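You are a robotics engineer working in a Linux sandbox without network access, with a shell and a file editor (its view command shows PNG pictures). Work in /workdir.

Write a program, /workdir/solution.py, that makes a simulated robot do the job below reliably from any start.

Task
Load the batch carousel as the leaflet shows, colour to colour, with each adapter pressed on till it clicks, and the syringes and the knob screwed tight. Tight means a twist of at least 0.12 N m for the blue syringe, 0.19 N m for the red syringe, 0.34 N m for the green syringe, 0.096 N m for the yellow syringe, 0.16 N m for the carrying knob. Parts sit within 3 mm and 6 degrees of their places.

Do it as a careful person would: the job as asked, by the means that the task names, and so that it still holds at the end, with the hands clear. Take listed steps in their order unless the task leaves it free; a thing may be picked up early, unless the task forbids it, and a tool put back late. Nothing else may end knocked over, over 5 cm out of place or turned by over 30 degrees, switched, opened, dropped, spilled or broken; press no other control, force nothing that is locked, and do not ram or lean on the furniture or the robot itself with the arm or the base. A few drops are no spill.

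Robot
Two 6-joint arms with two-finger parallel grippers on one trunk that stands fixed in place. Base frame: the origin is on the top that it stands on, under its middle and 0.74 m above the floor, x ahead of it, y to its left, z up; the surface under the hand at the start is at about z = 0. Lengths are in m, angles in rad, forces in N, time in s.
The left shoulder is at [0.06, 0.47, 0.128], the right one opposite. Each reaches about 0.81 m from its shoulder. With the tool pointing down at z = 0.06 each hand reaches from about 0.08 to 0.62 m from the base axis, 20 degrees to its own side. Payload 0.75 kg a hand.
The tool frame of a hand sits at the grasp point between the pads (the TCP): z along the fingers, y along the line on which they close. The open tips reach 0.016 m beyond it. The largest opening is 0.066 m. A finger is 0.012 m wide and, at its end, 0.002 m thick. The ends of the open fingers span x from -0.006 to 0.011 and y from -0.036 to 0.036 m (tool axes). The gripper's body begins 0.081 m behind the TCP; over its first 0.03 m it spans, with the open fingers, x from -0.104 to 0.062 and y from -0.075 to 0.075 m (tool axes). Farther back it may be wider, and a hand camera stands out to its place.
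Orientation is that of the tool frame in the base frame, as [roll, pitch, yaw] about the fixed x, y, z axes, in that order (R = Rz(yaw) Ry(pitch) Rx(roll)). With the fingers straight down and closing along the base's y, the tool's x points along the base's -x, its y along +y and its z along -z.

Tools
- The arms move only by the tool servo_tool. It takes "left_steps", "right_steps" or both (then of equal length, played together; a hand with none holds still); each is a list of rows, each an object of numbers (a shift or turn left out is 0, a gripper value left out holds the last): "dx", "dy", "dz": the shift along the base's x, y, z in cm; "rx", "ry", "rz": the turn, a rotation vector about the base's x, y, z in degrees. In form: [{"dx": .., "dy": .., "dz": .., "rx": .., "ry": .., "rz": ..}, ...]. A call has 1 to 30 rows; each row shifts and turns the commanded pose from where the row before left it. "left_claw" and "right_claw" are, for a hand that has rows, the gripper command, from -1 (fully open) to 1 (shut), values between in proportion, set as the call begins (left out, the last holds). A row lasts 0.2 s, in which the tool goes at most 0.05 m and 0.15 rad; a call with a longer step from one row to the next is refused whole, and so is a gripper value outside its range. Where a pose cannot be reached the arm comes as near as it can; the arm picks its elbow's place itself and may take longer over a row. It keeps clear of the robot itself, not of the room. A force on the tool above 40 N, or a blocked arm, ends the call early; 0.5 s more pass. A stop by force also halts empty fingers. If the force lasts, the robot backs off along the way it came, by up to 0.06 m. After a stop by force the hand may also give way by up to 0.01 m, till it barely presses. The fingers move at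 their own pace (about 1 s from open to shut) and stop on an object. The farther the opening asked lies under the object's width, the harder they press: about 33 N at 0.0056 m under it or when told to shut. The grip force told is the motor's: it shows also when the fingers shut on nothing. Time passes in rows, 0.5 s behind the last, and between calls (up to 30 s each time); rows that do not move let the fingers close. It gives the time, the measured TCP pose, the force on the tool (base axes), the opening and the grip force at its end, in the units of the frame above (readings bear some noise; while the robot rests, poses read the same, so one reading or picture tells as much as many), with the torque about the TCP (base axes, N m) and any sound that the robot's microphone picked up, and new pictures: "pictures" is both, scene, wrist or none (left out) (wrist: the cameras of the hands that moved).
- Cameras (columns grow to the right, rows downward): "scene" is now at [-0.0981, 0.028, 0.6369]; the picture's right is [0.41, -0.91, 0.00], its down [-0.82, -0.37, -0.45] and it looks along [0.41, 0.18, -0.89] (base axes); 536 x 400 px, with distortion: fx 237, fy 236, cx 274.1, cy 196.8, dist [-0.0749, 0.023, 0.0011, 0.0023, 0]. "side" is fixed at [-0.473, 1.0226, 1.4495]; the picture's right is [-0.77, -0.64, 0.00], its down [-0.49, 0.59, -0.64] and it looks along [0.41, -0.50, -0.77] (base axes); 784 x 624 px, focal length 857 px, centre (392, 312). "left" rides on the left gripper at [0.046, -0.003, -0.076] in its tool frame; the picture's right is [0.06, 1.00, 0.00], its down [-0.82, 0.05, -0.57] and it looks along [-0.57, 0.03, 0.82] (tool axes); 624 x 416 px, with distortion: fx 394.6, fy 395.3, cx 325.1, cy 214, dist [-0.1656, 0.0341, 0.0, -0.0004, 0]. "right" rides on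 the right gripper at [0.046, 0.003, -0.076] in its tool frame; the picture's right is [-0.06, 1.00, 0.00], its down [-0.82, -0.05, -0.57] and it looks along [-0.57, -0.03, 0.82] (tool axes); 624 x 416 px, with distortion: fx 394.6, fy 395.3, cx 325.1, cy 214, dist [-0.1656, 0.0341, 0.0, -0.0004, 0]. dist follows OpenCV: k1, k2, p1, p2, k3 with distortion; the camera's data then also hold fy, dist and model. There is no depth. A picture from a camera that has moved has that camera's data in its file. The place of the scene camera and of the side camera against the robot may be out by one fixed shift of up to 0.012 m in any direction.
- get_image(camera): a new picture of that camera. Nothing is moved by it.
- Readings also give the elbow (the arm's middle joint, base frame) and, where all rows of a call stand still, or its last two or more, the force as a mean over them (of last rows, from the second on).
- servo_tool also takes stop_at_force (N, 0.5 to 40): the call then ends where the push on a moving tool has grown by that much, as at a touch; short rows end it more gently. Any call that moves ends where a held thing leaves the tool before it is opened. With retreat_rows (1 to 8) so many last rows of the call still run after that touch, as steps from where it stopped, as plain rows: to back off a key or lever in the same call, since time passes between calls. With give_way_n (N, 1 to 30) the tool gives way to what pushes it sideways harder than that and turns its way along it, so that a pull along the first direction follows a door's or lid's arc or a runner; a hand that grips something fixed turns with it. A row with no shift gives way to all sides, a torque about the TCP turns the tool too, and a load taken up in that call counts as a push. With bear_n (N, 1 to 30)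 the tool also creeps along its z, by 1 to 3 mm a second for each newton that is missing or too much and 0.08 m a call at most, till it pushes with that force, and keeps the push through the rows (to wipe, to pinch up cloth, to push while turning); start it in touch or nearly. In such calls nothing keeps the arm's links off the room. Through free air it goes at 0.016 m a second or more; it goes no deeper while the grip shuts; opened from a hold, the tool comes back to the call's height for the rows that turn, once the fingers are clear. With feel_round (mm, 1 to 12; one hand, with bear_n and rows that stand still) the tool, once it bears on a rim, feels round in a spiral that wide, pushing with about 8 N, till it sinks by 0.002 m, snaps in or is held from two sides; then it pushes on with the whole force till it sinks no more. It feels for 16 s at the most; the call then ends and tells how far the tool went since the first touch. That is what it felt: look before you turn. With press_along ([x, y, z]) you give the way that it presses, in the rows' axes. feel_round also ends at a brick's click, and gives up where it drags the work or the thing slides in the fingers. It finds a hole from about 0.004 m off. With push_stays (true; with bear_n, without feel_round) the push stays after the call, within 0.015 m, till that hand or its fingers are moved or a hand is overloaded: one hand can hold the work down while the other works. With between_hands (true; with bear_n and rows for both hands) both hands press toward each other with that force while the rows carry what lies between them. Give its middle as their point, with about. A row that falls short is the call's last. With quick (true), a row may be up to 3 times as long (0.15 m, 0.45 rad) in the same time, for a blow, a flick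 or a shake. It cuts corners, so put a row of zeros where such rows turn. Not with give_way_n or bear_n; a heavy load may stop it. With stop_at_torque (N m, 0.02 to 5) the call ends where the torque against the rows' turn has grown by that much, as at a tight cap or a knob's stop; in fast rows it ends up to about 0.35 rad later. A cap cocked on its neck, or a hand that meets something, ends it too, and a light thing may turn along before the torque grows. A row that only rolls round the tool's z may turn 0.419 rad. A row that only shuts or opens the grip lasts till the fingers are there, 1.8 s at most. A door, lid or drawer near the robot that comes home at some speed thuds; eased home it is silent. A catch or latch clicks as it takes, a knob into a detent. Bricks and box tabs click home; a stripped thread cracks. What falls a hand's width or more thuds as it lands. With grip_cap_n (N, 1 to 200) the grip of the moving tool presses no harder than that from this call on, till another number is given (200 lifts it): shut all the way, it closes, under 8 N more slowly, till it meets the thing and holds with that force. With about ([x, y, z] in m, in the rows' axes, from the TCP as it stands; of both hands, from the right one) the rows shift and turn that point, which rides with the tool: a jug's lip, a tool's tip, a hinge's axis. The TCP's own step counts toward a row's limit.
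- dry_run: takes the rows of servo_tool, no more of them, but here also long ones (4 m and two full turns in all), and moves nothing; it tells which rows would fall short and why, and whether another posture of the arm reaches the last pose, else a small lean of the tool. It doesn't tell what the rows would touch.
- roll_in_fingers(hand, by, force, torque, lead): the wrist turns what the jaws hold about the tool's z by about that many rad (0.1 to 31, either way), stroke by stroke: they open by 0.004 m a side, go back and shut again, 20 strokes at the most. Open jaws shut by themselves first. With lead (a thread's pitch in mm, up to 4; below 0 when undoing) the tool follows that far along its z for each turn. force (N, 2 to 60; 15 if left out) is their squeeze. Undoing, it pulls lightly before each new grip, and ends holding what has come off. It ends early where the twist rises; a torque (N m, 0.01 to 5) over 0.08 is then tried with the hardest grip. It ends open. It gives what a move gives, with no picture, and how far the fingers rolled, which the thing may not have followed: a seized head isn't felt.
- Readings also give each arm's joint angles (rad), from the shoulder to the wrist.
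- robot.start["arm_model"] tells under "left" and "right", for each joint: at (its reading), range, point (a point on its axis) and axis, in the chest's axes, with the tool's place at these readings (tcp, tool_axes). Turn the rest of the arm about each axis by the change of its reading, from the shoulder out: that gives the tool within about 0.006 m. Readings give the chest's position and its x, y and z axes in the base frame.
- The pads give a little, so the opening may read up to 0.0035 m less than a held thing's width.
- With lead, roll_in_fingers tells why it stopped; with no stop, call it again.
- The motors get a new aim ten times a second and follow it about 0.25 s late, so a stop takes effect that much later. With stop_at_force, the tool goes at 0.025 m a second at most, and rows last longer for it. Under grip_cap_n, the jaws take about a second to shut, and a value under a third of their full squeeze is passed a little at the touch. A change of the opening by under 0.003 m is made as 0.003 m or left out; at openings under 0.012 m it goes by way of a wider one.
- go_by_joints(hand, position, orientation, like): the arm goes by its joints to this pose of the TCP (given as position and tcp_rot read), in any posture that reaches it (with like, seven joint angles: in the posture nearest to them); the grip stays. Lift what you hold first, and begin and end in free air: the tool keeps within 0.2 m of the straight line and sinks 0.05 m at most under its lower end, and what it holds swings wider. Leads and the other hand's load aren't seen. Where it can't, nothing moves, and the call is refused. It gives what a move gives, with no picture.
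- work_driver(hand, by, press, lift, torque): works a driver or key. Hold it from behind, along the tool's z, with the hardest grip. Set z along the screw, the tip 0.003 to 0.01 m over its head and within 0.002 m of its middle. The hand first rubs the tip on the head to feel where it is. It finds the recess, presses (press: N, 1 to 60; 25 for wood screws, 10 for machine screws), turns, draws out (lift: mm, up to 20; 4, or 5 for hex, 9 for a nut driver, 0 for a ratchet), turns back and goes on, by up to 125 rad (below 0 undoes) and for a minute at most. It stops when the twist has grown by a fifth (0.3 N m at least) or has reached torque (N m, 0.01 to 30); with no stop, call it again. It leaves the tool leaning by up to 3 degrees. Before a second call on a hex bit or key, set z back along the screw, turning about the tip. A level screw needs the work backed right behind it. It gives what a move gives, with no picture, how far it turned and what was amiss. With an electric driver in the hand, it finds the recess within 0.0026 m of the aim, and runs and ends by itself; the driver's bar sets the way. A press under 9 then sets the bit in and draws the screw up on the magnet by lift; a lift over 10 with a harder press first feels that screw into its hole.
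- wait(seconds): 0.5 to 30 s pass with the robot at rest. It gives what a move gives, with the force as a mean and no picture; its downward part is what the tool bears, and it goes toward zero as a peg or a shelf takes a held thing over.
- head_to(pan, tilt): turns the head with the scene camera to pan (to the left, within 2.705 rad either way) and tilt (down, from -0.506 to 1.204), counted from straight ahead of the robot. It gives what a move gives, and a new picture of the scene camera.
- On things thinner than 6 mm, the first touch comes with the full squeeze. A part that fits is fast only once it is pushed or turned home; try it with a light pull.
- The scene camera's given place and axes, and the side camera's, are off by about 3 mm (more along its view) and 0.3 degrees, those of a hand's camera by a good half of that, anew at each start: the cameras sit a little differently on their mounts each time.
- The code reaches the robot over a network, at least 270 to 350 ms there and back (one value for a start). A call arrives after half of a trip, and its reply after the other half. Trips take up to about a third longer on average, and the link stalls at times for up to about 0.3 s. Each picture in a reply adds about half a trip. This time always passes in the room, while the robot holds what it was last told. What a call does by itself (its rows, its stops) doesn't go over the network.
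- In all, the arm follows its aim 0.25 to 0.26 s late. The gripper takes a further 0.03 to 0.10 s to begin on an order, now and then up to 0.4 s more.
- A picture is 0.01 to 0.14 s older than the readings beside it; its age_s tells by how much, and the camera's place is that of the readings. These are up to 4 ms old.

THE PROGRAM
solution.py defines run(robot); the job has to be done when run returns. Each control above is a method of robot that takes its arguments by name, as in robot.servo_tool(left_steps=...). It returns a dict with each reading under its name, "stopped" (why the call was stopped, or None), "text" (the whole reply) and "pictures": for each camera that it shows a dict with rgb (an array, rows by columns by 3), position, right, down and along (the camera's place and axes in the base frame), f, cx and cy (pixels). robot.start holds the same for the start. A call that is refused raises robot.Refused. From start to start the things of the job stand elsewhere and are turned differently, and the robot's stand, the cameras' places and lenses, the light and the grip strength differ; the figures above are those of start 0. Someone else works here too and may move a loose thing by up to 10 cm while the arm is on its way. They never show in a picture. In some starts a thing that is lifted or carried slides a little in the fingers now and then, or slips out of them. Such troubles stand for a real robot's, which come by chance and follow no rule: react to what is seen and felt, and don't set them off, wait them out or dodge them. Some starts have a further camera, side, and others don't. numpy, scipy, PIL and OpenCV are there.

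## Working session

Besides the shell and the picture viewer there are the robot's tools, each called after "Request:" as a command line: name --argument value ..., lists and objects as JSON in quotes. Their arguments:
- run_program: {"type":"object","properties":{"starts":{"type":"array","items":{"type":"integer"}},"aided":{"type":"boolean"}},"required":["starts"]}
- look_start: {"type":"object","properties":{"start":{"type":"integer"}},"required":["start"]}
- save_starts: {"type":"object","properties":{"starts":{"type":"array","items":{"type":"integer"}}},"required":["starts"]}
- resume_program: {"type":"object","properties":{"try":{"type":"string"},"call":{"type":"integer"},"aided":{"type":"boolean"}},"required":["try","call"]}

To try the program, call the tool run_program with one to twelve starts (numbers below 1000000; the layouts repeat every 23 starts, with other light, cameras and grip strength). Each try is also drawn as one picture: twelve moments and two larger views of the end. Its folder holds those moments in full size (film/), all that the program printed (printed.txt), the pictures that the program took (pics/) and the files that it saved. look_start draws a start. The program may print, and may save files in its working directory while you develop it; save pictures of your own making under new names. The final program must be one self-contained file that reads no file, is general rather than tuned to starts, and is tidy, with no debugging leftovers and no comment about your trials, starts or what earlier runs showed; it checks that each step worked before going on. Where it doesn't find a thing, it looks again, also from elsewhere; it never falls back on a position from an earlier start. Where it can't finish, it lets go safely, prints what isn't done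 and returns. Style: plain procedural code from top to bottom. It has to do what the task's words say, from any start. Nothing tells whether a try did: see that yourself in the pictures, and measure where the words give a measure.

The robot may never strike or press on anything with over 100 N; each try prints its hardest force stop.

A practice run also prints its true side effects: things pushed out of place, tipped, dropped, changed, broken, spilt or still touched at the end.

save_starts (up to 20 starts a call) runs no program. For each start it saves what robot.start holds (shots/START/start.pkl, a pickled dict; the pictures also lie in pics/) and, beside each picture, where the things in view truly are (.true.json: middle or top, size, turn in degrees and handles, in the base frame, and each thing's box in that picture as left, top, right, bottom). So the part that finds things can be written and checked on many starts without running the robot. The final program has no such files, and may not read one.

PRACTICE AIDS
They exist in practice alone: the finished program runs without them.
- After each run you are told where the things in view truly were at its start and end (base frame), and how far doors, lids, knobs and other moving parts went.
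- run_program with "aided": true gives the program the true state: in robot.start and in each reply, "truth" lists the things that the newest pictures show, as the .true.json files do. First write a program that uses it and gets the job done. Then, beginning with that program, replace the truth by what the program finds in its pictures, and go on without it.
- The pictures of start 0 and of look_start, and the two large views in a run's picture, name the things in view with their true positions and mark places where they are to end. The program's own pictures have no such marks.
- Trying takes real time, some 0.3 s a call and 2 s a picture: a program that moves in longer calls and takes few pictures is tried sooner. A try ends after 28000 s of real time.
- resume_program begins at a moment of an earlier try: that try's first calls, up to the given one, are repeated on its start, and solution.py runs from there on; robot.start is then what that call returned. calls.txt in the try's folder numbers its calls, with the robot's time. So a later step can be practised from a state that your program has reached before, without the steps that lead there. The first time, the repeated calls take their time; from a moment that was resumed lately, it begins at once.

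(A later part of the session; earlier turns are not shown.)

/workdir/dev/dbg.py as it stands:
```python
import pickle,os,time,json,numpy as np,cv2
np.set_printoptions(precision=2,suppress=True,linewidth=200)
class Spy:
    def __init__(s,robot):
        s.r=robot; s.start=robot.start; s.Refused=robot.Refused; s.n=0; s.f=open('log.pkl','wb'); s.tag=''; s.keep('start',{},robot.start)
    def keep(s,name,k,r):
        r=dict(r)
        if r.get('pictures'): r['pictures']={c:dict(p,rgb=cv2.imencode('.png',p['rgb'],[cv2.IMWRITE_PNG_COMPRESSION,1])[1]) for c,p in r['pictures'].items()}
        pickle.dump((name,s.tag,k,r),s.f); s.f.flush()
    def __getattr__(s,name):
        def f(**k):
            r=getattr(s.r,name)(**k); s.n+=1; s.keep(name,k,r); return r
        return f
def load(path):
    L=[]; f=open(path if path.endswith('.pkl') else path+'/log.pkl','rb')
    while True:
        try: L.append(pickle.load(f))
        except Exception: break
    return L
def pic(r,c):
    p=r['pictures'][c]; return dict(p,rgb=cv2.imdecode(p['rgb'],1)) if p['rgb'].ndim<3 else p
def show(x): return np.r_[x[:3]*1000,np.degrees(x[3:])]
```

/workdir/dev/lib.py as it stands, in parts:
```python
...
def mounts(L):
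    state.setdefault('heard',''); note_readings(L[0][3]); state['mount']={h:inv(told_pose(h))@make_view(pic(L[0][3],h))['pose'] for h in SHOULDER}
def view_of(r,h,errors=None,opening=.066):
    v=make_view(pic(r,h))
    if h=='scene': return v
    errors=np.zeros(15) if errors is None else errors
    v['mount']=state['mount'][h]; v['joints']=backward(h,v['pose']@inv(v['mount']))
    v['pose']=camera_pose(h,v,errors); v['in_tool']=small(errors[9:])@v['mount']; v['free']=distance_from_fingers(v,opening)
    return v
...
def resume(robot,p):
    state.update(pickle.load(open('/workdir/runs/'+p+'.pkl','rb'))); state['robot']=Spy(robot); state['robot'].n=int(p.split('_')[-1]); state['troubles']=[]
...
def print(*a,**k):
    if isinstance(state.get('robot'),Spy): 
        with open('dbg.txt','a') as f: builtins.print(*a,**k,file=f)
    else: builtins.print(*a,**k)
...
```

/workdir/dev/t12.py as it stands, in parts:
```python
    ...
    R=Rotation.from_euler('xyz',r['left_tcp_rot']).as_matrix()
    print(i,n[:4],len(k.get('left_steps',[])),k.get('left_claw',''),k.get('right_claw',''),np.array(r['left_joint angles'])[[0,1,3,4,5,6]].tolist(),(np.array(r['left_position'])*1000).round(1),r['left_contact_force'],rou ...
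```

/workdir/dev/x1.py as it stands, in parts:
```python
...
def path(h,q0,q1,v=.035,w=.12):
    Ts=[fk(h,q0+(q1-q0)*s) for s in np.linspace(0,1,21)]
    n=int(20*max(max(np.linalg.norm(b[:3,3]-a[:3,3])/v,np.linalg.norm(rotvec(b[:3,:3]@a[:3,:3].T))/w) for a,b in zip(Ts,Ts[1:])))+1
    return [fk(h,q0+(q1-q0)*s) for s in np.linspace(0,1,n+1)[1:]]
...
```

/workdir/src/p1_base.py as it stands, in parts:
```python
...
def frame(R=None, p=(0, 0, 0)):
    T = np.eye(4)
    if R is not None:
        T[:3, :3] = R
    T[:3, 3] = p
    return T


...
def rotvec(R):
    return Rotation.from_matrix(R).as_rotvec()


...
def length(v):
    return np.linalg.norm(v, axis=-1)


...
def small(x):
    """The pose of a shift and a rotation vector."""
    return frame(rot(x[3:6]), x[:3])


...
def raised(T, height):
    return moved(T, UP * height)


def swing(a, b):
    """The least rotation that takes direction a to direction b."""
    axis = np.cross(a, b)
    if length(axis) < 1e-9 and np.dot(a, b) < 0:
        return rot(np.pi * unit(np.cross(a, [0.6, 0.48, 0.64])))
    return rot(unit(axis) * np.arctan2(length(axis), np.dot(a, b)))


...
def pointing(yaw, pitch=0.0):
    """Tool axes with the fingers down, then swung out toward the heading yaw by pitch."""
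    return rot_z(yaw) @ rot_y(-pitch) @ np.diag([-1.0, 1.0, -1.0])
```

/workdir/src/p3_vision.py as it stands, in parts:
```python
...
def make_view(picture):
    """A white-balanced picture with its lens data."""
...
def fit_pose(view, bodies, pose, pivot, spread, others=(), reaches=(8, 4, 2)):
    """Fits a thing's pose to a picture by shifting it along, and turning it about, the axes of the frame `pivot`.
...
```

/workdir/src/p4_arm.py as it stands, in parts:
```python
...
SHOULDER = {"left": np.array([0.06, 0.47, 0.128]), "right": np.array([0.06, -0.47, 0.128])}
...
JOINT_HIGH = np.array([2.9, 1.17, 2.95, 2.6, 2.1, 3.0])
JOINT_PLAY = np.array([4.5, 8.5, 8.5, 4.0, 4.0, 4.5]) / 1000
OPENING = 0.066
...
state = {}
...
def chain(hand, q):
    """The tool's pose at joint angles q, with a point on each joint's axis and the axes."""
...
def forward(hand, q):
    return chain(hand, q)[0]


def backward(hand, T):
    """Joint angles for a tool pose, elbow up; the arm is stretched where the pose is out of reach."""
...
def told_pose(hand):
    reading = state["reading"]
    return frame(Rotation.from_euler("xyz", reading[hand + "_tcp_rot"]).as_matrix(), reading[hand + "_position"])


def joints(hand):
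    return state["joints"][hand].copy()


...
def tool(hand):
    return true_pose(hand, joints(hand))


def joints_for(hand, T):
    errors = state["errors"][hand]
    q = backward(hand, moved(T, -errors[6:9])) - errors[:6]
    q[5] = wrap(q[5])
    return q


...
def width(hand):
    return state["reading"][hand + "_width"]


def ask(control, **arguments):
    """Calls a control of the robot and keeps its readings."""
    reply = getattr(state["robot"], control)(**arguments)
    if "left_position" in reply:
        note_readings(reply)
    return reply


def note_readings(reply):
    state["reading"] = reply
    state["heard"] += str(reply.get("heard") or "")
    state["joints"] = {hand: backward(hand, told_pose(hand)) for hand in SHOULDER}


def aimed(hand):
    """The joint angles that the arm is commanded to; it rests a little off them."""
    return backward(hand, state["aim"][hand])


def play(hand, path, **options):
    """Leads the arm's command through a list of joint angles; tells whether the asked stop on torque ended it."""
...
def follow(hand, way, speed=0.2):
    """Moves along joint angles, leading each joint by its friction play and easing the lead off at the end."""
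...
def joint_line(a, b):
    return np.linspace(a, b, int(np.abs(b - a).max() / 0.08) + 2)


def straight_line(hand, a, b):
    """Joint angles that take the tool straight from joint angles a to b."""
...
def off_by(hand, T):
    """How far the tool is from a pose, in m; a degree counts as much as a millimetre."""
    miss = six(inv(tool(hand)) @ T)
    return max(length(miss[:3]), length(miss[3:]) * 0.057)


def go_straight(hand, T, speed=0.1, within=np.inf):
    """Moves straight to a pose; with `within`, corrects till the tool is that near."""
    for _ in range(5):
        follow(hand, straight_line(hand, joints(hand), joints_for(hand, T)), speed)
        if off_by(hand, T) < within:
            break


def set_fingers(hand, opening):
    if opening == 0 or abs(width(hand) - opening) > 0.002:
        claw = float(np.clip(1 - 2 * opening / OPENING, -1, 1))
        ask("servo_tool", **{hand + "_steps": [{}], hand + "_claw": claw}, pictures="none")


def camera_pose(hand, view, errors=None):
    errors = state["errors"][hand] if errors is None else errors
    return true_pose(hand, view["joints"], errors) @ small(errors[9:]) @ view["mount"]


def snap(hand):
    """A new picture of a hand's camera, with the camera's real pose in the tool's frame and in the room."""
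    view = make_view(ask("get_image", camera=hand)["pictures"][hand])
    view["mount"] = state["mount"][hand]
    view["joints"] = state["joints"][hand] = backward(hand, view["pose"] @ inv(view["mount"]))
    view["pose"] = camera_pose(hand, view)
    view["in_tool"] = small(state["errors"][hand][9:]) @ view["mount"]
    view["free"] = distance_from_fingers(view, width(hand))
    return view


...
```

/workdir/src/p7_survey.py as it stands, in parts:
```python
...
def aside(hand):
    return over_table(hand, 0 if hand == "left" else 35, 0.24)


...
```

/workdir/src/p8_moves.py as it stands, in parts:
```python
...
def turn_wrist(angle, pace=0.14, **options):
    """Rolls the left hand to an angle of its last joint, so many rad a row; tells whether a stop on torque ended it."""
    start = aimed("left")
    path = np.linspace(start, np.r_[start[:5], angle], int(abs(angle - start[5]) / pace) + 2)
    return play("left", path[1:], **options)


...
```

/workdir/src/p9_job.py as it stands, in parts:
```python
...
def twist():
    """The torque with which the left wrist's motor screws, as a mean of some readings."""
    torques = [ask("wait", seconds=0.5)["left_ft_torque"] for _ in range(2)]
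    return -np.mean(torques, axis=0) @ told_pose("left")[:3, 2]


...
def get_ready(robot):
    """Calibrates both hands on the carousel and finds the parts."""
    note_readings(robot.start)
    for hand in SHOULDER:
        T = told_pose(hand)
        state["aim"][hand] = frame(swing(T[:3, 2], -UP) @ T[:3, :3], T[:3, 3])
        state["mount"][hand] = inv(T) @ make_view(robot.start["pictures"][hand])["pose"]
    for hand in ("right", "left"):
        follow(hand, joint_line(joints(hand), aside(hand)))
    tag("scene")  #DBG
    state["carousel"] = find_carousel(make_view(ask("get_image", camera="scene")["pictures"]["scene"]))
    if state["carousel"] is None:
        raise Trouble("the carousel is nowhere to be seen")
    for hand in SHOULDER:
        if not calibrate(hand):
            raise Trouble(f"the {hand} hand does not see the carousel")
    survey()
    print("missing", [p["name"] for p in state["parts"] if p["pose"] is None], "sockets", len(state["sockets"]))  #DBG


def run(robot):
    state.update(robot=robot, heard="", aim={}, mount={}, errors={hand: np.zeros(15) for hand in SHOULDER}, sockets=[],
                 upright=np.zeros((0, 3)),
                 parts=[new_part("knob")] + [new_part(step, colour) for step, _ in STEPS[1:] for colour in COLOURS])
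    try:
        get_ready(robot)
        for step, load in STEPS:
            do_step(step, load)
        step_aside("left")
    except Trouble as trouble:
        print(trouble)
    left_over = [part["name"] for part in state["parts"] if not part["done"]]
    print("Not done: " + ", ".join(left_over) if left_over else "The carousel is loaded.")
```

```bash
cd /workdir; python3 - <<'E'
p='src/p4_arm.py'; s=open(p).read()
s=s.replace('''    """Moves straight to a pose; with `within`, corrects till the tool is that near."""
    for _ in range(5):
        follow(hand, straight_line(hand, joints(hand), joints_for(hand, T)), speed)
        if off_by(hand, T) < within:
            break
''','''    """Moves straight to a pose; with `within`, corrects till the tool is that near.

    For a correction each joint backs off and arrives from the same side again, so that its friction acts alike."""
    goal = joints_for(hand, T)
    way = straight_line(hand, joints(hand), goal)
    follow(hand, way, speed)
    lead = JOINT_PLAY * np.where(way[-1] < way[-2], -1, 1)
    for _ in range(5):
        if off_by(hand, T) < within:
            break
        q = aimed(hand) + goal - joints(hand)
        play(hand, [q - lead, q - lead, q, q + lead, q + lead, q + lead, q])
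        if "errs" in state: state["errs"].append(round(off_by(hand, T) * 1000, 1))  #DBG
''')
s=s.replace("JOINT_PLAY = np.array([4.5, 8.5, 8.5, 4.0, 4.0, 4.5]) / 1000","JOINT_PLAY = np.array([3.5, 10.0, 7.5, 3.5, 3.5, 3.5]) / 1000")
s=s.replace('''    view["mount"] = state["mount"][hand]
''','''    state["mounts"][hand].append(six(inv(told_pose(hand)) @ view["pose"]))
    view["mount"] = small(np.mean(state["mounts"][hand], axis=0))
''')
open(p,'w').write(s)
p='src/p9_job.py'; s=open(p).read()
s=s.replace('''        state["mount"][hand] = inv(T) @ make_view(robot.start["pictures"][hand])["pose"]
''','')
s=s.replace('mount={}, errors','mounts={hand: [] for hand in SHOULDER}, errors')
open(p,'w').write(s)
E
cat > solution.py <<'E'
import sys; sys.path.insert(0,'/workdir/dev')
from lib import *
P=builtins.print
def jt(h):
    r=state['reading']; T,pts,ax=chain(h,joints(h)); F=np.array(r[h+'_contact_force']); M=np.array(r[h+'_ft_torque'])
    return -np.array([a@(M+np.cross(T[:3,3]-p,F)) for p,a in zip(pts,ax)])
def run(robot):
    state.update(robot=Spy(robot),heard='',aim={},errors={h:np.zeros(15) for h in SHOULDER})
    note_readings(robot.start)
    for h in SHOULDER:
        T=told_pose(h); state['aim'][h]=frame(swing(T[:3,2],-UP)@T[:3,:3],T[:3,3])
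    for h in('right','left'): follow(h,joint_line(joints(h),aside(h)))
    h='left'; rnd=np.random.default_rng(0)
    for z in (.06+.07,.21):
      for k in range(4):
        T=frame(pointing(rnd.uniform(-2.5,1)),[rnd.uniform(.2,.36),rnd.uniform(.12,.3),z])
        follow(h,joint_line(joints(h),joints_for(h,raised(T,.022))))
        state['errs']=[]; go_straight(h,T,within=.0004); e=state['errs']
        T0=tool(h); go_straight(h,raised(T0,-.014),speed=.03)
        P(z,e,'sink',((tool(h)[:3,3]-T0[:3,3])*1000).round(1),show(six(inv(T0)@tool(h)))[3:].round(1))
    for q5,j in((1.3,4),(.25,4),(1.3,5)):
        q=np.array([-.8,-.3,2.1 if q5>1 else 1.7,0,q5,0.]); follow(h,joint_line(joints(h),q)); out=[]
        for s in(1,-1,1,-1):
            a=aimed(h); b=a.copy(); b[j]+=s*.08; play(h,np.linspace(a,b,9)[1:]); t=[]
            for _ in range(3): ask('wait',seconds=.5); t.append(jt(h)[j])
            out.append(((aimed(h)-joints(h))[j]*1000,np.mean(t)))
        P('joint',j+1,'pitch',round(np.degrees(q[1]+q[2]+q[4])),np.round(out,2).tolist())
E
```

```text
(no output)
```

Request:
run_program --starts '[14,0]' --aided true

```text
start 14: the program ran to its end; ended at 245 s after 110 calls; force stops 0; side effects: none; picture: runs/026_start14/film.png
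truly, at the start (base frame, m): batch carousel middle [0.29, 0.19, 0.024], turned -90.0 degrees; blue vial cup middle [0.236, 0.372, 0.012], turned -4.0 degrees; blue vial middle [0.371, 0.478, 0.029], turned -131.0 degrees; red vial cup middle [0.151, 0.309, 0.012], turned -94.0 degrees; red vial middle [0.44, 0.395, 0.029], turned -117.0 degrees; green vial cup middle [0.338, 0.392, 0.012], turned -98.0 degrees; green vial middle [0.002, 0.321, 0.029], turned 17.0 degrees; yellow vial cup middle [0.227, 0.488, 0.012], turned -116.0 degrees; yellow vial middle [0.472, 0.466, 0.029], turned 80.0 degrees; blue vial adapter middle [0.429, 0.284, 0.015], turned 125.0 degrees; blue syringe middle [0.372, -0.115, 0.016], turned -102.0 degrees; red vial adapter middle [0.538, -0.171, 0.015], turned 70.0 degrees; red syringe middle [0.124, -0.151, 0.009], turned 171.0 degrees; green vial adapter middle [0.094, 0.167, 0.015], turned 84.0 degrees; green syringe middle [0.118, 0.062, 0.009], turned -116.0 degrees; yellow vial adapter middle [0.284, -0.005, 0.015], turned 50.0 degrees
truly, at the end (base frame, m): batch carousel middle [0.29, 0.19, 0.024], turned -90.0 degrees; blue vial cup middle [0.236, 0.372, 0.012], turned -4.0 degrees; blue vial middle [0.371, 0.478, 0.029], turned -131.0 degrees; red vial cup middle [0.151, 0.309, 0.012], turned -94.0 degrees; red vial middle [0.44, 0.395, 0.029], turned -117.0 degrees; green vial cup middle [0.338, 0.392, 0.012], turned -98.0 degrees; green vial middle [0.002, 0.321, 0.029], turned 17.0 degrees; yellow vial cup middle [0.227, 0.488, 0.012], turned -116.0 degrees; yellow vial middle [0.472, 0.466, 0.029], turned 80.0 degrees; blue vial adapter middle [0.429, 0.284, 0.015], turned 125.0 degrees; blue syringe middle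 [0.372, -0.115, 0.016], turned -102.0 degrees; red vial adapter middle [0.538, -0.171, 0.015], turned 70.0 degrees; red syringe middle [0.124, -0.151, 0.009], turned 171.0 degrees; green vial adapter middle [0.094, 0.167, 0.015], turned 84.0 degrees; green syringe middle [0.118, 0.062, 0.009], turned -116.0 degrees; yellow vial adapter middle [0.284, -0.005, 0.015], turned 50.0 degrees
0.13 [np.float64(1.1), np.float64(2.0), np.float64(1.1), np.float64(1.5), np.float64(1.7)] sink [ -1.    0.8 -14. ] [ 0.1 -0.   0. ]
0.13 [np.float64(1.8), np.float64(0.4)] sink [  1.1  -0.3 -11.7] [-0.4  0.2 -0.2]
0.13 [np.float64(4.6), np.float64(1.8), np.float64(1.0), np.float64(1.8), np.float64(1.3)] sink [  1.5  -1.2 -13. ] [-0.  -0.2  0.1]
0.13 [np.float64(3.2), np.float64(1.2), np.float64(0.6), np.float64(1.6), np.float64(0.8)] sink [  1.3  -0.8 -11.1] [ 0.2 -0.1  0. ]
0.21 [np.float64(2.3), np.float64(0.9), np.float64(0.5), np.float64(2.6), np.float64(2.9)] sink [  0.6   1.2 -13.3] [ 0.2 -0.1  0.1]
0.21 [np.float64(0.8), np.float64(0.8), np.float64(1.8), np.float64(1.9), np.float64(1.4)] sink [ -0.5   0.1 -13.8] [-0.1 -0.1  0. ]
0.21 [np.float64(2.0), np.float64(1.9), np.float64(1.3), np.float64(1.0), np.float64(0.8)] sink [ -0.1  -0.1 -12.4] [-0.1 -0.2  0. ]
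0.21 [np.float64(0.3)] sink [ -1.1   0.9 -14.6] [ 0.1  0.  -0. ]
joint 5 pitch 178 [[-7.14, 0.21], [-19.26, -0.66], [-9.79, 0.37], [-14.4, -0.1]]
joint 5 pitch 95 [[-10.08, -0.58], [-7.69, -0.04], [-10.69, -0.48], [-13.39, 0.14]]
joint 6 pitch 178 [[1.01, -0.02], [-3.27, 0.02], [4.93, 0.02], [-1.41, 0.0]]

start 0: the program ran to its end; ended at 251 s after 117 calls; force stops 0; side effects: none; picture: runs/026_start0/film.png
truly, at the start (base frame, m): batch carousel middle [0.281, 0.2, 0.024], turned -86.0 degrees; blue vial cup middle [0.13, 0.257, 0.012], turned 11.0 degrees; blue vial middle [0.273, 0.368, 0.029], turned 28.0 degrees; red vial cup middle [0.29, 0.434, 0.012], turned 121.0 degrees; red vial middle [0.117, 0.338, 0.029], turned 58.0 degrees; green vial cup middle [0.365, 0.427, 0.012], turned -92.0 degrees; green vial middle [0.429, 0.188, 0.029], turned -177.0 degrees; yellow vial cup middle [0.201, 0.383, 0.012], turned 151.0 degrees; yellow vial middle [0.428, 0.457, 0.029], turned 85.0 degrees; blue vial adapter middle [0.361, 0.017, 0.015], turned 75.0 degrees; blue syringe middle [0.121, 0.017, 0.009], turned 30.0 degrees; red vial adapter middle [0.443, 0.135, 0.015], turned 169.0 degrees; red syringe middle [0.256, -0.144, 0.009], turned 76.0 degrees; green vial adapter middle [0.284, 0.026, 0.015], turned -8.0 degrees; green syringe middle [0.216, 0.005, 0.009], turned -6.0 degrees; yellow vial adapter middle [0.103, 0.181, 0.015], turned 83.0 degrees
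truly, at the end (base frame, m): batch carousel middle [0.281, 0.2, 0.024], turned -86.0 degrees; blue vial cup middle [0.13, 0.257, 0.012], turned 11.0 degrees; blue vial middle [0.273, 0.368, 0.029], turned 28.0 degrees; red vial cup middle [0.29, 0.434, 0.012], turned 121.0 degrees; red vial middle [0.117, 0.338, 0.029], turned 58.0 degrees; green vial cup middle [0.365, 0.427, 0.012], turned -92.0 degrees; green vial middle [0.429, 0.188, 0.029], turned -177.0 degrees; yellow vial cup middle [0.201, 0.383, 0.012], turned 151.0 degrees; yellow vial middle [0.428, 0.457, 0.029], turned 85.0 degrees; blue vial adapter middle [0.361, 0.017, 0.015], turned 75.0 degrees; blue syringe middle [0.121, 0.017, 0.009], turned 30.0 degrees; red vial adapter middle [0.443, 0.135, 0.015], turned 169.0 degrees; red syringe middle [0.256, -0.144, 0.009], turned 76.0 degrees; green vial adapter middle [0.284, 0.026, 0.015], turned -8.0 degrees; green syringe middle [0.216, 0.005, 0.009], turned -6.0 degrees; yellow vial adapter middle [0.103, 0.181, 0.015], turned 83.0 degrees
0.13 [np.float64(0.7), np.float64(0.6), np.float64(1.6), np.float64(1.6), np.float64(1.2)] sink [  0.7   0.3 -13.5] [-0.1 -0.   0.1]
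0.13 [np.float64(1.2), np.float64(1.5), np.float64(2.4), np.float64(1.7), np.float64(1.5)] sink [ -2.7   1.5 -14.1] [ 0.2 -0.2 -0. ]
0.13 [np.float64(0.7), np.float64(1.4), np.float64(1.1), np.float64(2.1), np.float64(1.3)] sink [  0.8  -0.3 -14.4] [-0.2  0.   0. ]
0.13 [np.float64(1.2), np.float64(2.7), np.float64(2.8), np.float64(3.2), np.float64(1.2)] sink [  1.1  -1.1 -11.4] [0.1 0.  0. ]
0.21 [np.float64(1.3), np.float64(0.6), np.float64(1.6), np.float64(1.1), np.float64(0.5)] sink [  1.    1.2 -13.6] [-0.  -0.1  0.1]
0.21 [np.float64(0.6), np.float64(1.8), np.float64(2.5), np.float64(1.0), np.float64(2.3)] sink [  0.4  -0.2 -13. ] [-0.2  0.1 -0.1]
0.21 [np.float64(3.0), np.float64(1.7), np.float64(0.9), np.float64(1.6), np.float64(1.2)] sink [  0.1  -0.4 -15.7] [0.1 0.2 0. ]
0.21 [np.float64(1.4), np.float64(1.5), np.float64(1.2), np.float64(1.2), np.float64(0.9)] sink [  1.4  -1.3 -12.1] [-0.1 -0.   0. ]
joint 5 pitch 178 [[-7.52, 0.93], [-16.45, 0.37], [-6.17, 0.77], [-13.21, 0.01]]
joint 5 pitch 95 [[-7.93, 0.58], [-17.9, 0.31], [-5.03, 0.44], [-13.72, -0.15]]
joint 6 pitch 178 [[0.42, -0.02], [0.69, 0.02], [7.22, 0.03], [-2.25, -0.04]]
```

```bash
cd /workdir; cat > solution.py <<'E'
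import sys; sys.path.insert(0,'/workdir/dev')
from lib import *
P=builtins.print
def run(robot):
    state.update(robot=Spy(robot),heard='',aim={},mounts={'left':[]},errors={h:np.zeros(15) for h in SHOULDER})
    note_readings(robot.start)
    for h in SHOULDER:
        T=told_pose(h); state['aim'][h]=frame(swing(T[:3,2],-UP)@T[:3,:3],T[:3,3])
    for h in('right','left'): follow(h,joint_line(joints(h),aside(h)))
    h='left'; rnd=np.random.default_rng(0); out=[]
    def cam():
        p=ask('get_image',camera=h)['pictures'][h]; state['mounts'][h].append(make_view(p)['pose']); state['joints'][h]=backward(h,make_view(p)['pose']@inv(M)); return joints(h)
    M=inv(told_pose(h))@make_view(ask('get_image',camera=h)['pictures'][h])['pose']
    for z in (.11,.2):
      for k in range(3):
        T=frame(pointing(rnd.uniform(-2.5,1)),[rnd.uniform(.2,.36),rnd.uniform(.12,.3),z])
        for mode in 'ABC':
            follow(h,joint_line(joints(h),joints_for(h,raised(T,.022))))
            goal=joints_for(h,T); way=straight_line(h,cam(),goal); follow(h,way,.1); s=np.where(way[-1]<way[-2],-1,1); lead=JOINT_PLAY*s
            E=[goal-cam()]
            for it in range(3):
                a=aimed(h); q=a+E[-1]
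                if mode=='A': play(h,[q-lead,q-lead,q,q+lead,q+lead,q+lead,q])
                if mode=='B': play(h,[q+lead*x for x in(-1.3,-1.3,1.1,1.1,-.9,-.9,.7,.7,-.5,-.5,.3,.3,0)])
                if mode=='C': play(h,[q+lead*x for x in(-1,-1,-.6,-.2,.2,.4,.6,.7,.8,.9,1,1,1,0)])
                E.append(goal-cam())
            T0=tool(h); go_straight(h,raised(T0,-.008),speed=.02); cam()
            P(z,mode,[round(float(length((forward(h,goal-e)[:3,3]-T[:3,3])[:2]))*1000,1) for e in E],'sink',((tool(h)[:3,3]-T0[:3,3])*1000).round(1))
            out.append((z,mode,E,s))
    pickle.dump(out,open('out.pkl','wb'))
E
```

```text
(no output)
```

Request:
run_program --starts '[14]' --aided true

```text
start 14: the program ran to its end; ended at 377 s after 219 calls; force stops 0; side effects: none; picture: runs/027_start14/film.png
truly, at the start (base frame, m): batch carousel middle [0.29, 0.19, 0.024], turned -90.0 degrees; blue vial cup middle [0.236, 0.372, 0.012], turned -4.0 degrees; blue vial middle [0.371, 0.478, 0.029], turned -131.0 degrees; red vial cup middle [0.151, 0.309, 0.012], turned -94.0 degrees; red vial middle [0.44, 0.395, 0.029], turned -117.0 degrees; green vial cup middle [0.338, 0.392, 0.012], turned -98.0 degrees; green vial middle [0.002, 0.321, 0.029], turned 17.0 degrees; yellow vial cup middle [0.227, 0.488, 0.012], turned -116.0 degrees; yellow vial middle [0.472, 0.466, 0.029], turned 80.0 degrees; blue vial adapter middle [0.429, 0.284, 0.015], turned 125.0 degrees; blue syringe middle [0.372, -0.115, 0.016], turned -102.0 degrees; red vial adapter middle [0.538, -0.171, 0.015], turned 70.0 degrees; red syringe middle [0.124, -0.151, 0.009], turned 171.0 degrees; green vial adapter middle [0.094, 0.167, 0.015], turned 84.0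 degrees; green syringe middle [0.118, 0.062, 0.009], turned -116.0 degrees; yellow vial adapter middle [0.284, -0.005, 0.015], turned 50.0 degrees
truly, at the end (base frame, m): batch carousel middle [0.29, 0.19, 0.024], turned -90.0 degrees; blue vial cup middle [0.236, 0.372, 0.012], turned -4.0 degrees; blue vial middle [0.371, 0.478, 0.029], turned -131.0 degrees; red vial cup middle [0.151, 0.309, 0.012], turned -94.0 degrees; red vial middle [0.44, 0.395, 0.029], turned -117.0 degrees; green vial cup middle [0.338, 0.392, 0.012], turned -98.0 degrees; green vial middle [0.002, 0.321, 0.029], turned 17.0 degrees; yellow vial cup middle [0.227, 0.488, 0.012], turned -116.0 degrees; yellow vial middle [0.472, 0.466, 0.029], turned 80.0 degrees; blue vial adapter middle [0.429, 0.284, 0.015], turned 125.0 degrees; blue syringe middle [0.372, -0.115, 0.016], turned -102.0 degrees; red vial adapter middle [0.538, -0.171, 0.015], turned 70.0 degrees; red syringe middle [0.124, -0.151, 0.009], turned 171.0 degrees; green vial adapter middle [0.094, 0.167, 0.015], turned 84.0 degrees; green syringe middle [0.118, 0.062, 0.009], turned -116.0 degrees; yellow vial adapter middle [0.284, -0.005, 0.015], turned 50.0 degrees
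0.11 A [2.1, 0.9, 1.8, 1.4] sink [ 0.6 -1.2 -7.8]
0.11 B [1.4, 0.7, 0.4, 0.6] sink [-0.3  0.3 -8.4]
0.11 C [1.7, 0.7, 1.0, 1.6] sink [ 1.7 -0.6 -7.9]
0.11 A [0.5, 0.2, 1.2, 1.9] sink [-0.1  0.5 -7.4]
0.11 B [1.2, 0.7, 2.1, 1.7] sink [-1.4  0.9 -7.6]
0.11 C [1.4, 0.7, 1.8, 0.8] sink [ 1.1 -0.7 -6.2]
0.11 A [0.4, 0.4, 0.7, 1.5] sink [ 1.1 -1.3 -6.7]
0.11 B [1.3, 0.8, 1.6, 1.2] sink [-0.5 -1.4 -8.3]
0.11 C [1.2, 2.2, 0.9, 0.1] sink [ 1.1 -0.5 -6. ]
0.2 A [1.7, 1.3, 0.7, 1.6] sink [-0.4  0.9 -8.8]
0.2 B [0.2, 0.2, 0.5, 2.1] sink [-0.3 -0.7 -7.1]
0.2 C [1.8, 0.8, 0.7, 1.1] sink [-0.3  0.2 -6.4]
0.2 A [2.8, 1.3, 1.4, 0.4] sink [ 1.2 -1.6 -7.9]
0.2 B [3.1, 0.9, 1.8, 1.6] sink [-0.7 -0.2 -8.8]
0.2 C [0.9, 0.9, 1.7, 1.2] sink [ 0.4  0.2 -8.8]
0.2 A [1.3, 0.4, 0.5, 0.4] sink [ 0.4 -0.1 -7. ]
0.2 B [0.9, 1.4, 1.1, 1.2] sink [ 0.1  0.2 -9.8]
0.2 C [2.5, 0.6, 0.4, 0.4] sink [ 0.4 -1.4 -4.8]
```

```bash
cd /workdir/dev; cat > t13.py <<'E'
from lib import *
L=load('/workdir/runs/027_start14'); S=pickle.load(open('/workdir/runs/025_start14/state_67.pkl','rb')); mounts(L)
I=[i for i in range(len(L)) if L[i][0]=='get_image'][1:]
res=[]
for g in range(6):
    rows=[]
    for i in I[g*18:g*18+18]:
        if I.index(i)%6 in(0,5): continue
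        v=view_of(L[i][3],'left',S['errors']['left']); C=S['carousel']
        C,q,c=fit_pose(v,CAROUSEL,C,C,[.005,.005,0,0,0,0],reaches=(16,8,4,2))
        if q<.6 or c<100: continue
        seen=inv(v['pose'])@C[:,3]
        note_readings(L[i-1][3]); a=np.array(L[i-1][3]['left_joint angles'])[[0,1,3,4,5,6]]*([-1,1,1,-1,1,-1])
        rows.append([(camera_pose('left',dict(v,joints=j),S['errors']['left'])@seen)[:2] for j in(v['joints'],joints('left'),a)]+[forward('left',v['joints'])[:2,3]])
    if len(rows)>4: print(len(rows),'scatter cam/read/joint/tool',(np.sqrt(np.var(rows,0).sum(1))*1000).round(2))
out=pickle.load(open('/workdir/runs/027_start14/out.pkl','rb'))
for m in 'ABC':
    E=np.array([np.array(e)*s for z,mo,e,s in out if mo==m])*1000
    print(m,'rms it1-3',np.sqrt((E[:,1:]**2).mean((0,1))).round(1),'it0 mean',E[:,0].mean(0).round(1),'it1 mean',E[:,1].mean(0).round(1))
print((np.array(out[0][2])*1000).round(1)); print((np.array(out[4][2])*1000).round(1))
E
python3 t13.py
```

```text
12 scatter cam/read/joint/tool [0.21 0.33 0.48 1.23]
12 scatter cam/read/joint/tool [0.16 0.19 0.51 1.29]
12 scatter cam/read/joint/tool [0.15 0.16 0.37 1.03]
12 scatter cam/read/joint/tool [0.15 0.24 0.49 1.2 ]
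12 scatter cam/read/joint/tool [0.15 0.33 0.51 1.69]
12 scatter cam/read/joint/tool [0.18 0.35 0.49 1.05]
A rms it1-3 [2.4 2.6 4.4 2.5 4.2 3.9] it0 mean [-3.7  3.3 -1.6 -2.1  0.3 -3.7] it1 mean [ 0.6 -0.9 -3.2  0.7 -3.2  0.2]
B rms it1-3 [2.5 3.5 4.  1.8 3.5 2.7] it0 mean [-1.9 -0.6  1.  -0.1 -0.7 -4.5] it1 mean [ 0.6  1.8 -0.3 -0.6  0.9  1.8]
C rms it1-3 [1.5 2.8 4.  1.5 3.9 3.3] it0 mean [-3.4  1.7  1.5 -1.2  0.8 -2.3] it1 mean [-0.  -2.3 -1.7 -0.1  0.7 -0.2]
[[-5.   5.  -3.5  3.3 -3.4 -4.4]
 [ 2.2  3.1 -5.2  0.   6.3  4.7]
 [ 3.6  0.3 -1.9 -1.8 -4.2 -0.2]
 [-3.4  0.8 -0.6  3.  -5.2 -0.2]]
[[  1.1   6.6  -4.6   0.4   1.4   0.4]
 [  0.6   4.6   1.7  -3.8  -0.6   3.2]
 [ -1.4   3.7  -7.6   4.3   1.7  -1. ]
 [  1.2 -10.9   9.4  -2.4  -5.7  -2.1]]
```

```bash
cd /workdir; cat > solution.py <<'E'
import sys; sys.path.insert(0,'/workdir/dev')
from lib import *
P=builtins.print
def run(robot):
    state.update(robot=Spy(robot),heard='',aim={},mounts={'left':[]},errors={h:np.zeros(15) for h in SHOULDER})
    note_readings(robot.start)
    for h in SHOULDER:
        T=told_pose(h); state['aim'][h]=frame(swing(T[:3,2],-UP)@T[:3,:3],T[:3,3])
    for h in('right','left'): follow(h,joint_line(joints(h),aside(h)))
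    h='left'
    T=frame(pointing(-.8),[.3,.2,.2]); follow(h,joint_line(joints(h),joints_for(h,T)))
    q=aimed(h); d=np.ones(6)*.025
    def test(name,path,n=10):
        Q=[]
        for _ in range(n): play(h,path); Q.append(q-joints(h))
        Q=np.array(Q)*1000; P(name,'mean',Q.mean(0).round(1),'std',Q.std(0).round(1)); return Q
    P(test('step',[q-d,q-d,q-d,q]).round(1))
    test('ramp4',[q-d]*3+[q-d*x for x in np.linspace(1,0,5)[1:]])
    test('ramp16',[q-d]*3+[q-d*x for x in np.linspace(1,0,17)[1:]])
    test('ramp4 hold',[q-d]*3+[q-d*x for x in np.linspace(1,0,5)[1:]]+[q]*10)
    P(test('zero',[q]).round(1)[:5])
    test('ramp4 neg',[q+d]*3+[q+d*x for x in np.linspace(1,0,5)[1:]])
    test('dither',[q+d*(-.8)**k for k in range(14)]+[q])
    test('dither2',[q+d*(-.8)**(k//2) for k in range(26)]+[q])
E
```

```text
(no output)
```

Request:
run_program --starts '[14]' --aided true

```text
start 14: the program ran to its end; ended at 277 s after 83 calls; force stops 0; side effects: none; picture: runs/028_start14/film.png
truly, at the start (base frame, m): batch carousel middle [0.29, 0.19, 0.024], turned -90.0 degrees; blue vial cup middle [0.236, 0.372, 0.012], turned -4.0 degrees; blue vial middle [0.371, 0.478, 0.029], turned -131.0 degrees; red vial cup middle [0.151, 0.309, 0.012], turned -94.0 degrees; red vial middle [0.44, 0.395, 0.029], turned -117.0 degrees; green vial cup middle [0.338, 0.392, 0.012], turned -98.0 degrees; green vial middle [0.002, 0.321, 0.029], turned 17.0 degrees; yellow vial cup middle [0.227, 0.488, 0.012], turned -116.0 degrees; yellow vial middle [0.472, 0.466, 0.029], turned 80.0 degrees; blue vial adapter middle [0.429, 0.284, 0.015], turned 125.0 degrees; blue syringe middle [0.372, -0.115, 0.016], turned -102.0 degrees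; red vial adapter middle [0.538, -0.171, 0.015], turned 70.0 degrees; red syringe middle [0.124, -0.151, 0.009], turned 171.0 degrees; green vial adapter middle [0.094, 0.167, 0.015], turned 84.0 degrees; green syringe middle [0.118, 0.062, 0.009], turned -116.0 degrees; yellow vial adapter middle [0.284, -0.005, 0.015], turned 50.0 degrees
truly, at the end (base frame, m): batch carousel middle [0.29, 0.19, 0.024], turned -90.0 degrees; blue vial cup middle [0.236, 0.372, 0.012], turned -4.0 degrees; blue vial middle [0.371, 0.478, 0.029], turned -131.0 degrees; red vial cup middle [0.151, 0.309, 0.012], turned -94.0 degrees; red vial middle [0.44, 0.395, 0.029], turned -117.0 degrees; green vial cup middle [0.338, 0.392, 0.012], turned -98.0 degrees; green vial middle [0.002, 0.321, 0.029], turned 17.0 degrees; yellow vial cup middle [0.227, 0.488, 0.012], turned -116.0 degrees; yellow vial middle [0.472, 0.466, 0.029], turned 80.0 degrees; blue vial adapter middle [0.429, 0.284, 0.015], turned 125.0 degrees; blue syringe middle [0.372, -0.115, 0.016], turned -102.0 degrees; red vial adapter middle [0.538, -0.171, 0.015], turned 70.0 degrees; red syringe middle [0.124, -0.151, 0.009], turned 171.0 degrees; green vial adapter middle [0.094, 0.167, 0.015], turned 84.0 degrees; green syringe middle [0.118, 0.062, 0.009], turned -116.0 degrees; yellow vial adapter middle [0.284, -0.005, 0.015], turned 50.0 degrees
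step mean [  0.9  -0.8  17.1   5.7 -13.8   3.7] std [3.4 2.7 3.7 2.4 3.6 4. ]
[[  1.5  -5.   19.1   6.7 -10.7   4.8]
 [  0.8  -5.3  21.    7.8 -13.4   3.9]
 [  7.1  -1.1  19.7   2.6 -16.5  12.8]
 [ -6.7   2.4  18.8   8.  -20.9  -3.5]
 [  2.6   0.   19.7   0.6 -15.7   5.4]
 [  0.5  -1.5  21.1   4.7 -15.4   3.9]
 [ -0.1  -2.   16.1   6.8 -11.8   3.2]
 [ -1.3   0.8  12.7   7.8 -11.2  -0.2]
 [  3.6   0.9  12.7   4.  -15.4   5.1]
 [  1.    3.1  10.6   7.6  -7.3   2.1]]
ramp4 mean [  1.3   1.1  12.6   5.4 -10.7   0.6] std [1.6 1.7 2.8 1.7 2.8 2.3]
ramp16 mean [-4.3  7.8 -1.9  8.4 -4.3 -6.8] std [2.9 5.3 6.3 2.8 3.  5.6]
ramp4 hold mean [ -7.4  13.   -8.2   9.6  -1.7 -14.3] std [2.8 3.  3.7 2.9 3.3 3.1]
zero mean [ -6.9  15.3  -9.5   8.3  -4.4 -13.9] std [0.4 0.6 1.3 0.3 0.8 0.4]
[[ -6.2  16.1  -8.3   9.   -3.5 -13.3]
 [ -6.2  16.5  -9.4   9.   -2.8 -13.3]
 [ -6.7  14.6  -7.1   8.   -5.2 -13.7]
 [ -6.7  15.   -8.2   8.   -4.5 -13.7]
 [ -6.9  15.2  -9.1   8.   -3.8 -13.9]]
ramp4 neg mean [-13.9  -7.  -27.9   5.   -3.6 -21.4] std [2.  2.8 4.7 1.2 3.6 2. ]
dither mean [-12.4   7.3 -27.3   6.1   2.2 -20.2] std [1.3 4.7 2.8 1.7 2.6 2.2]
dither2 mean [-15.4  12.1 -36.5   5.8   7.7 -21.5] std [2.5 2.6 4.5 1.4 2.7 2.7]
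```

```bash
cd /workdir/dev; cat > t14.py <<'E'
from lib import *
L=load('/workdir/runs/028_start14'); X=[]
note_readings2=lambda r: frame(Rotation.from_euler('xyz',r['left_tcp_rot']).as_matrix(),r['left_position'])
T0=note_readings2(L[3][3])
for n,t,k,r in L[4:]:
    T=note_readings2(r); X.append(np.r_[(T[:3,3]-T0[:3,3])*1000,rotvec(T[:3,:3]@T0[:3,:3].T)*1000])
X=np.array(X); np.set_printoptions(precision=1,linewidth=250)
for g in (0,1,2,3,5,6):
    print(g)
    for c in (0,1,2,5): print('  ','xyz..w'[c],X[g*10:g*10+10,c])
print(L[5][3]['text'][-400:]); print(L[5][2])
E
python3 t14.py; sed -n 5,8p ../runs/028_start14/calls.txt | cut -c1-600
```

```text
0
   x [-1.1 -1.1 -2.9 -0.8 -1.3 -1.  -1.4 -1.8 -3.1 -2.3]
   y [-3.6 -3.5 -3.4  0.2 -2.1 -2.5 -2.4 -1.6 -1.6 -2.2]
   z [6.7 7.2 8.3 9.3 8.7 8.6 6.9 6.9 6.9 7.1]
   w [4. 4. 6. 4. 3. 4. 4. 2. 2. 2.]
1
   x [-2.1 -0.9 -1.8 -1.4 -1.7 -3.  -2.5 -2.9 -2.7 -1.9]
   y [-2.7 -1.2 -2.  -2.5 -1.8 -1.6 -1.9 -1.6 -2.1 -1.7]
   z [6.8 7.9 6.  7.5 5.6 7.  6.6 7.2 7.8 7.4]
   w [ 1. -1. -1. -1. -1.  1.  1. -1.  1.  1.]
2
   x [-2.  -2.8 -2.1 -1.9 -2.2 -2.7 -3.5 -2.8 -2.6 -4. ]
   y [-0.9 -0.9 -0.5 -0.5  0.3  1.   1.8  2.7  2.6  3.3]
   z [4.2 4.9 5.8 5.3 5.2 4.9 5.7 3.8 5.6 5. ]
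   w [  1.   1.   1.   1.  -1.   1. -10.  -3.  -3.  -3.]
3
   x [-2.6 -3.  -3.  -3.  -3.3 -2.5 -2.4 -2.3 -3.2 -3.5]
   y [3.1 1.9 2.  3.2 1.9 3.5 3.5 1.3 1.3 2.5]
   z [6.4 3.6 3.8 4.8 4.9 4.4 5.6 5.9 4.4 6.4]
   w [-4. -7. -5. -4. -6. -6. -6. -6. -8. -6.]
5
   x [-2.2 -3.2 -3.4 -2.6 -2.4 -3.8 -1.5 -3.  -3.5 -3.4]
   y [6.5 5.8 6.8 7.4 7.9 8.3 7.4 8.1 6.7 8. ]
   z [-6.9 -7.3 -8.  -7.1 -7.3 -7.9 -8.9 -8.1 -9.  -9.3]
   w [-7. -8. -6. -8. -6. -6. -8. -6. -8. -6.]
6
   x [-2.5 -2.8 -3.8 -3.2 -3.1 -4.  -3.7 -3.3 -2.5 -2.9]
   y [5.5 5.5 6.8 6.3 6.6 7.  8.  6.7 6.6 5.9]
   z [-3.2 -2.9 -2.8 -4.4 -0.7 -0.2 -1.2 -2.5 -4.5 -4.9]
   w [ -4. -10.  -8.  -4.  -6. -10.  -4.  -8.  -8.  -8.]
0.5, 0.8, 1.1]
right_ft_torque: [0.02, 0.03, -0.04]
right_width: 0.066
right_grasp_force: 0.0
right_joint angles: [0.604, -0.393, 0.0, 1.878, 0.002, 1.656, -0.009]
right_elbow: [0.0111, -0.5039, 0.428]
left joints allow a turn about the tool's z of: [2.967, -2.967]
chest position: [-0.0, -0.0001, 0.1278]
chest axes: [[1.0, 0.0, 0.0], [0.0, 1.0, 0.0], [0.0, 0.0, 1.0]]
head pan, tilt: [0.384, 0.972]
{'left_steps': [{'dx': -0.5209288993817396, 'dy': -1.5595948471839705, 'dz': 1.718421487758126, 'rx': -4.22627611284407, 'ry': -1.640741941940108, 'rz': 0.12130213425771287}, {'dx': 0.0, 'dy': 0.0, 'dz': 0.0, 'rx': 0.0, 'ry': 0.0, 'rz': 0.0}, {'dx': 0.0, 'dy': 0.0, 'dz': 0.0, 'rx': 0.0, 'ry': 0.0, 'rz': 0.0}, {'dx': 0.5209288993817396, 'dy': 1.5595948471839705, 'dz': -1.718421487758126, 'rx': 4.22627611284407, 'ry': 1.640741941940108, 'rz': -0.12130213425771287}], 'pictures': 'none'}
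5 12.5 s servo_tool
6 14.2 s servo_tool
7 15.8 s servo_tool
8 17.5 s servo_tool
```

```bash
cd /workdir; grep -h -B1 "twists" runs/025_*/dbg.txt | grep -v "^--" | cut -c1-150; grep -A25 "^yellow syringe" runs/025_start14/dbg.txt | tail -12; cat > solution.py <<'E'
import sys; sys.path.insert(0,'/workdir/dev')
from lib import *
P=builtins.print
def run(robot):
    resume(robot,'025_start14/state_856'); ask('wait',seconds=.5)
    for h in SHOULDER: state['aim'][h]=told_pose(h)
    q0=joints('left')[5]; out=[]
    for k in range(30):
        turn_wrist(aimed('left')[5]+.025,.015); t=twist(); out.append((round(np.degrees(joints('left')[5]-q0),1),round(t,2)))
    P(' '.join(f'{a}:{b}' for a,b in out),state['heard'][4:],width('left'),width('right'))
    ask('get_image',camera='right')
E
```

```text
   bottomed 6 5.0 158
   twists [0.0, 0.06, 0.2, 0.26, 0.26, 0.27, 0.3] 0.0281 0.0302  176
   bottomed 0 -66.0 712
   twists [0.0, -0.01, 0.21, 0.35] 0.0156 0.0245 snap 721
   bottomed 0 34.0 815
   twists [0.0, 0.16, 0.28] 0.0158 0.0253 snap 821
   bottomed 6 102.0 162
   twists [0.0, -0.1, 0.12, 0.39] 0.0281 0.0296  171
   bottomed 0 102.0 901
   twists [0.0, 0.04, 0.26] 0.0156 0.0261 snap 907
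   bottomed 0 -57.0 1012
   twists [0.0, 0.1, 0.25, 0.25, 0.42] 0.0156 0.025 snap 1024
   bottomed 6 -4.0 157
   twists [0.0, 0.09, 0.27, 0.26, 0.18, 0.22, 0.32] 0.0279 0.0304  175
   bottomed 0 -164.0 196
   twists [0.0, -0.16, 0.17, 0.38] 0.0285 0.0304  205
   bottomed 0 -163.0 225
   twists [0.0, -0.15, 0.15, 0.35] 0.0283 0.0304  234
   bottomed 1 -16.0 750
   twists [0.0, 0.06, 0.21, 0.37, 0.44, 0.47] 0.0159 0.0252 snap 765
   bottomed 0 -57.0 933
   twists [0.0, 0.1, 0.33] 0.0159 0.0261 snap 939
   bottomed 0 -45.0 1026
   twists [0.0, -0.01, 0.32] 0.0153 0.025 snap 1032
   threaded [-0.6  1.5  3.2] [1.6, -2.7, 7.2] 910
   lifted 0.87 0.0
   meet [204. -29. 183.] [56. 68.] 0.24 914
   detour left 4 0.72 [22. 44.]
   held [ 0.   0.1 -0.2 -0.5  0.5 -0. ] 0.86 0.86 263 width 0.0159 32.6
   air [ 4.8  0.2 -3.1  0.  -0.2 -0. ] 0.63 392
   air [-0.2  0.1 -0.  -0.   0.1 -0.2] 0.64 473
   bottomed 0 -57.0 933
   twists [0.0, 0.1, 0.33] 0.0159 0.0261 snap 939
   held [-0.2 -0.1  0.4  0.1 -0.5  0. ] 0.74 0.74 300 width 0.0159 33.1
   detour left 3 0.43 [46. 29.]
   held [ 0.1  0.  -0.1 -0.  -0.1  0. ] 0.78 0.78 276 width 0.0159 32.5
```

Request:
resume_program --try "025_start14" --call 933 --aided true

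```text
start 14: the program ran to its end; ended at 2299 s after 92 calls; force stops 0; side effects: tc vial yellow is still touched; tc adapter yellow is still touched; tc syringe yellow is still touched; picture: runs/029_start14/film.png
truly, at the start (base frame, m): batch carousel middle [0.29, 0.19, 0.024], turned -90.0 degrees; blue vial cup middle [0.236, 0.372, 0.012], turned -4.0 degrees; blue vial middle [0.371, 0.478, 0.029], turned -131.0 degrees; red vial cup middle [0.151, 0.309, 0.012], turned -94.0 degrees; red vial middle [0.44, 0.395, 0.029], turned -117.0 degrees; green vial cup middle [0.338, 0.392, 0.012], turned -98.0 degrees; green vial middle [0.002, 0.321, 0.029], turned 17.0 degrees; yellow vial cup middle [0.227, 0.488, 0.012], turned -116.0 degrees; yellow vial middle [0.472, 0.466, 0.029], turned 80.0 degrees; blue vial adapter middle [0.429, 0.284, 0.015], turned 125.0 degrees; blue syringe middle [0.372, -0.115, 0.016], turned -102.0 degrees; red vial adapter middle [0.538, -0.171, 0.015], turned 70.0 degrees; red syringe middle [0.124, -0.151, 0.009], turned 171.0 degrees; green vial adapter middle [0.094, 0.167, 0.015], turned 84.0 degrees; green syringe middle [0.118, 0.062, 0.009], turned -116.0 degrees; yellow vial adapter middle [0.284, -0.005, 0.015], turned 50.0 degrees
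truly, at the end (base frame, m): batch carousel middle [0.29, 0.19, 0.024], turned -95.0 degrees; blue vial cup middle [0.249, 0.24, 0.03], turned -30.0 degrees; blue vial middle [0.249, 0.239, 0.052], turned 177.0 degrees; red vial cup middle [0.341, 0.231, 0.03], turned 173.0 degrees; red vial middle [0.342, 0.23, 0.052], turned 42.0 degrees; green vial cup middle [0.332, 0.138, 0.03], turned 42.0 degrees; green vial middle [0.152, -0.002, 0.029], turned 29.0 degrees; yellow vial cup middle [0.239, 0.147, 0.03], turned -115.0 degrees; yellow vial middle [0.2, -0.064, 0.171], turned -26.0 degrees; blue vial adapter middle [0.249, 0.24, 0.086], turned 174.0 degrees; blue syringe middle [0.372, -0.115, 0.016], turned -102.0 degrees; red vial adapter middle [0.538, -0.171, 0.015], turned 70.0 degrees; red syringe middle [0.124, -0.151, 0.009], turned 171.0 degrees; green vial adapter middle [0.152, -0.002, 0.063], turned 66.0 degrees; green syringe middle [0.156, 0.002, 0.12], turned -148.0 degrees; yellow vial adapter middle [0.216, -0.037, 0.183], turned 3.0 degrees
0.2:0.14 0.6:0.33 1.3:0.41 3.0:0.33 4.3:0.41 5.5:0.49 6.8:0.47 7.7:0.56 9.4:0.51 11.0:0.47 14.1:0.31 14.3:0.45 16.5:0.29 18.0:0.37 18.4:0.46 20.6:0.38 21.4:0.43 22.9:0.38 24.5:0.44 25.8:0.45 26.7:0.51 28.5:0.4 29.9:0.49 31.8:0.32 33.3:0.38 34.1:0.48 35.4:0.49 36.1:0.58 39.3:0.37 39.8:0.45  0.0161 0.0243
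```

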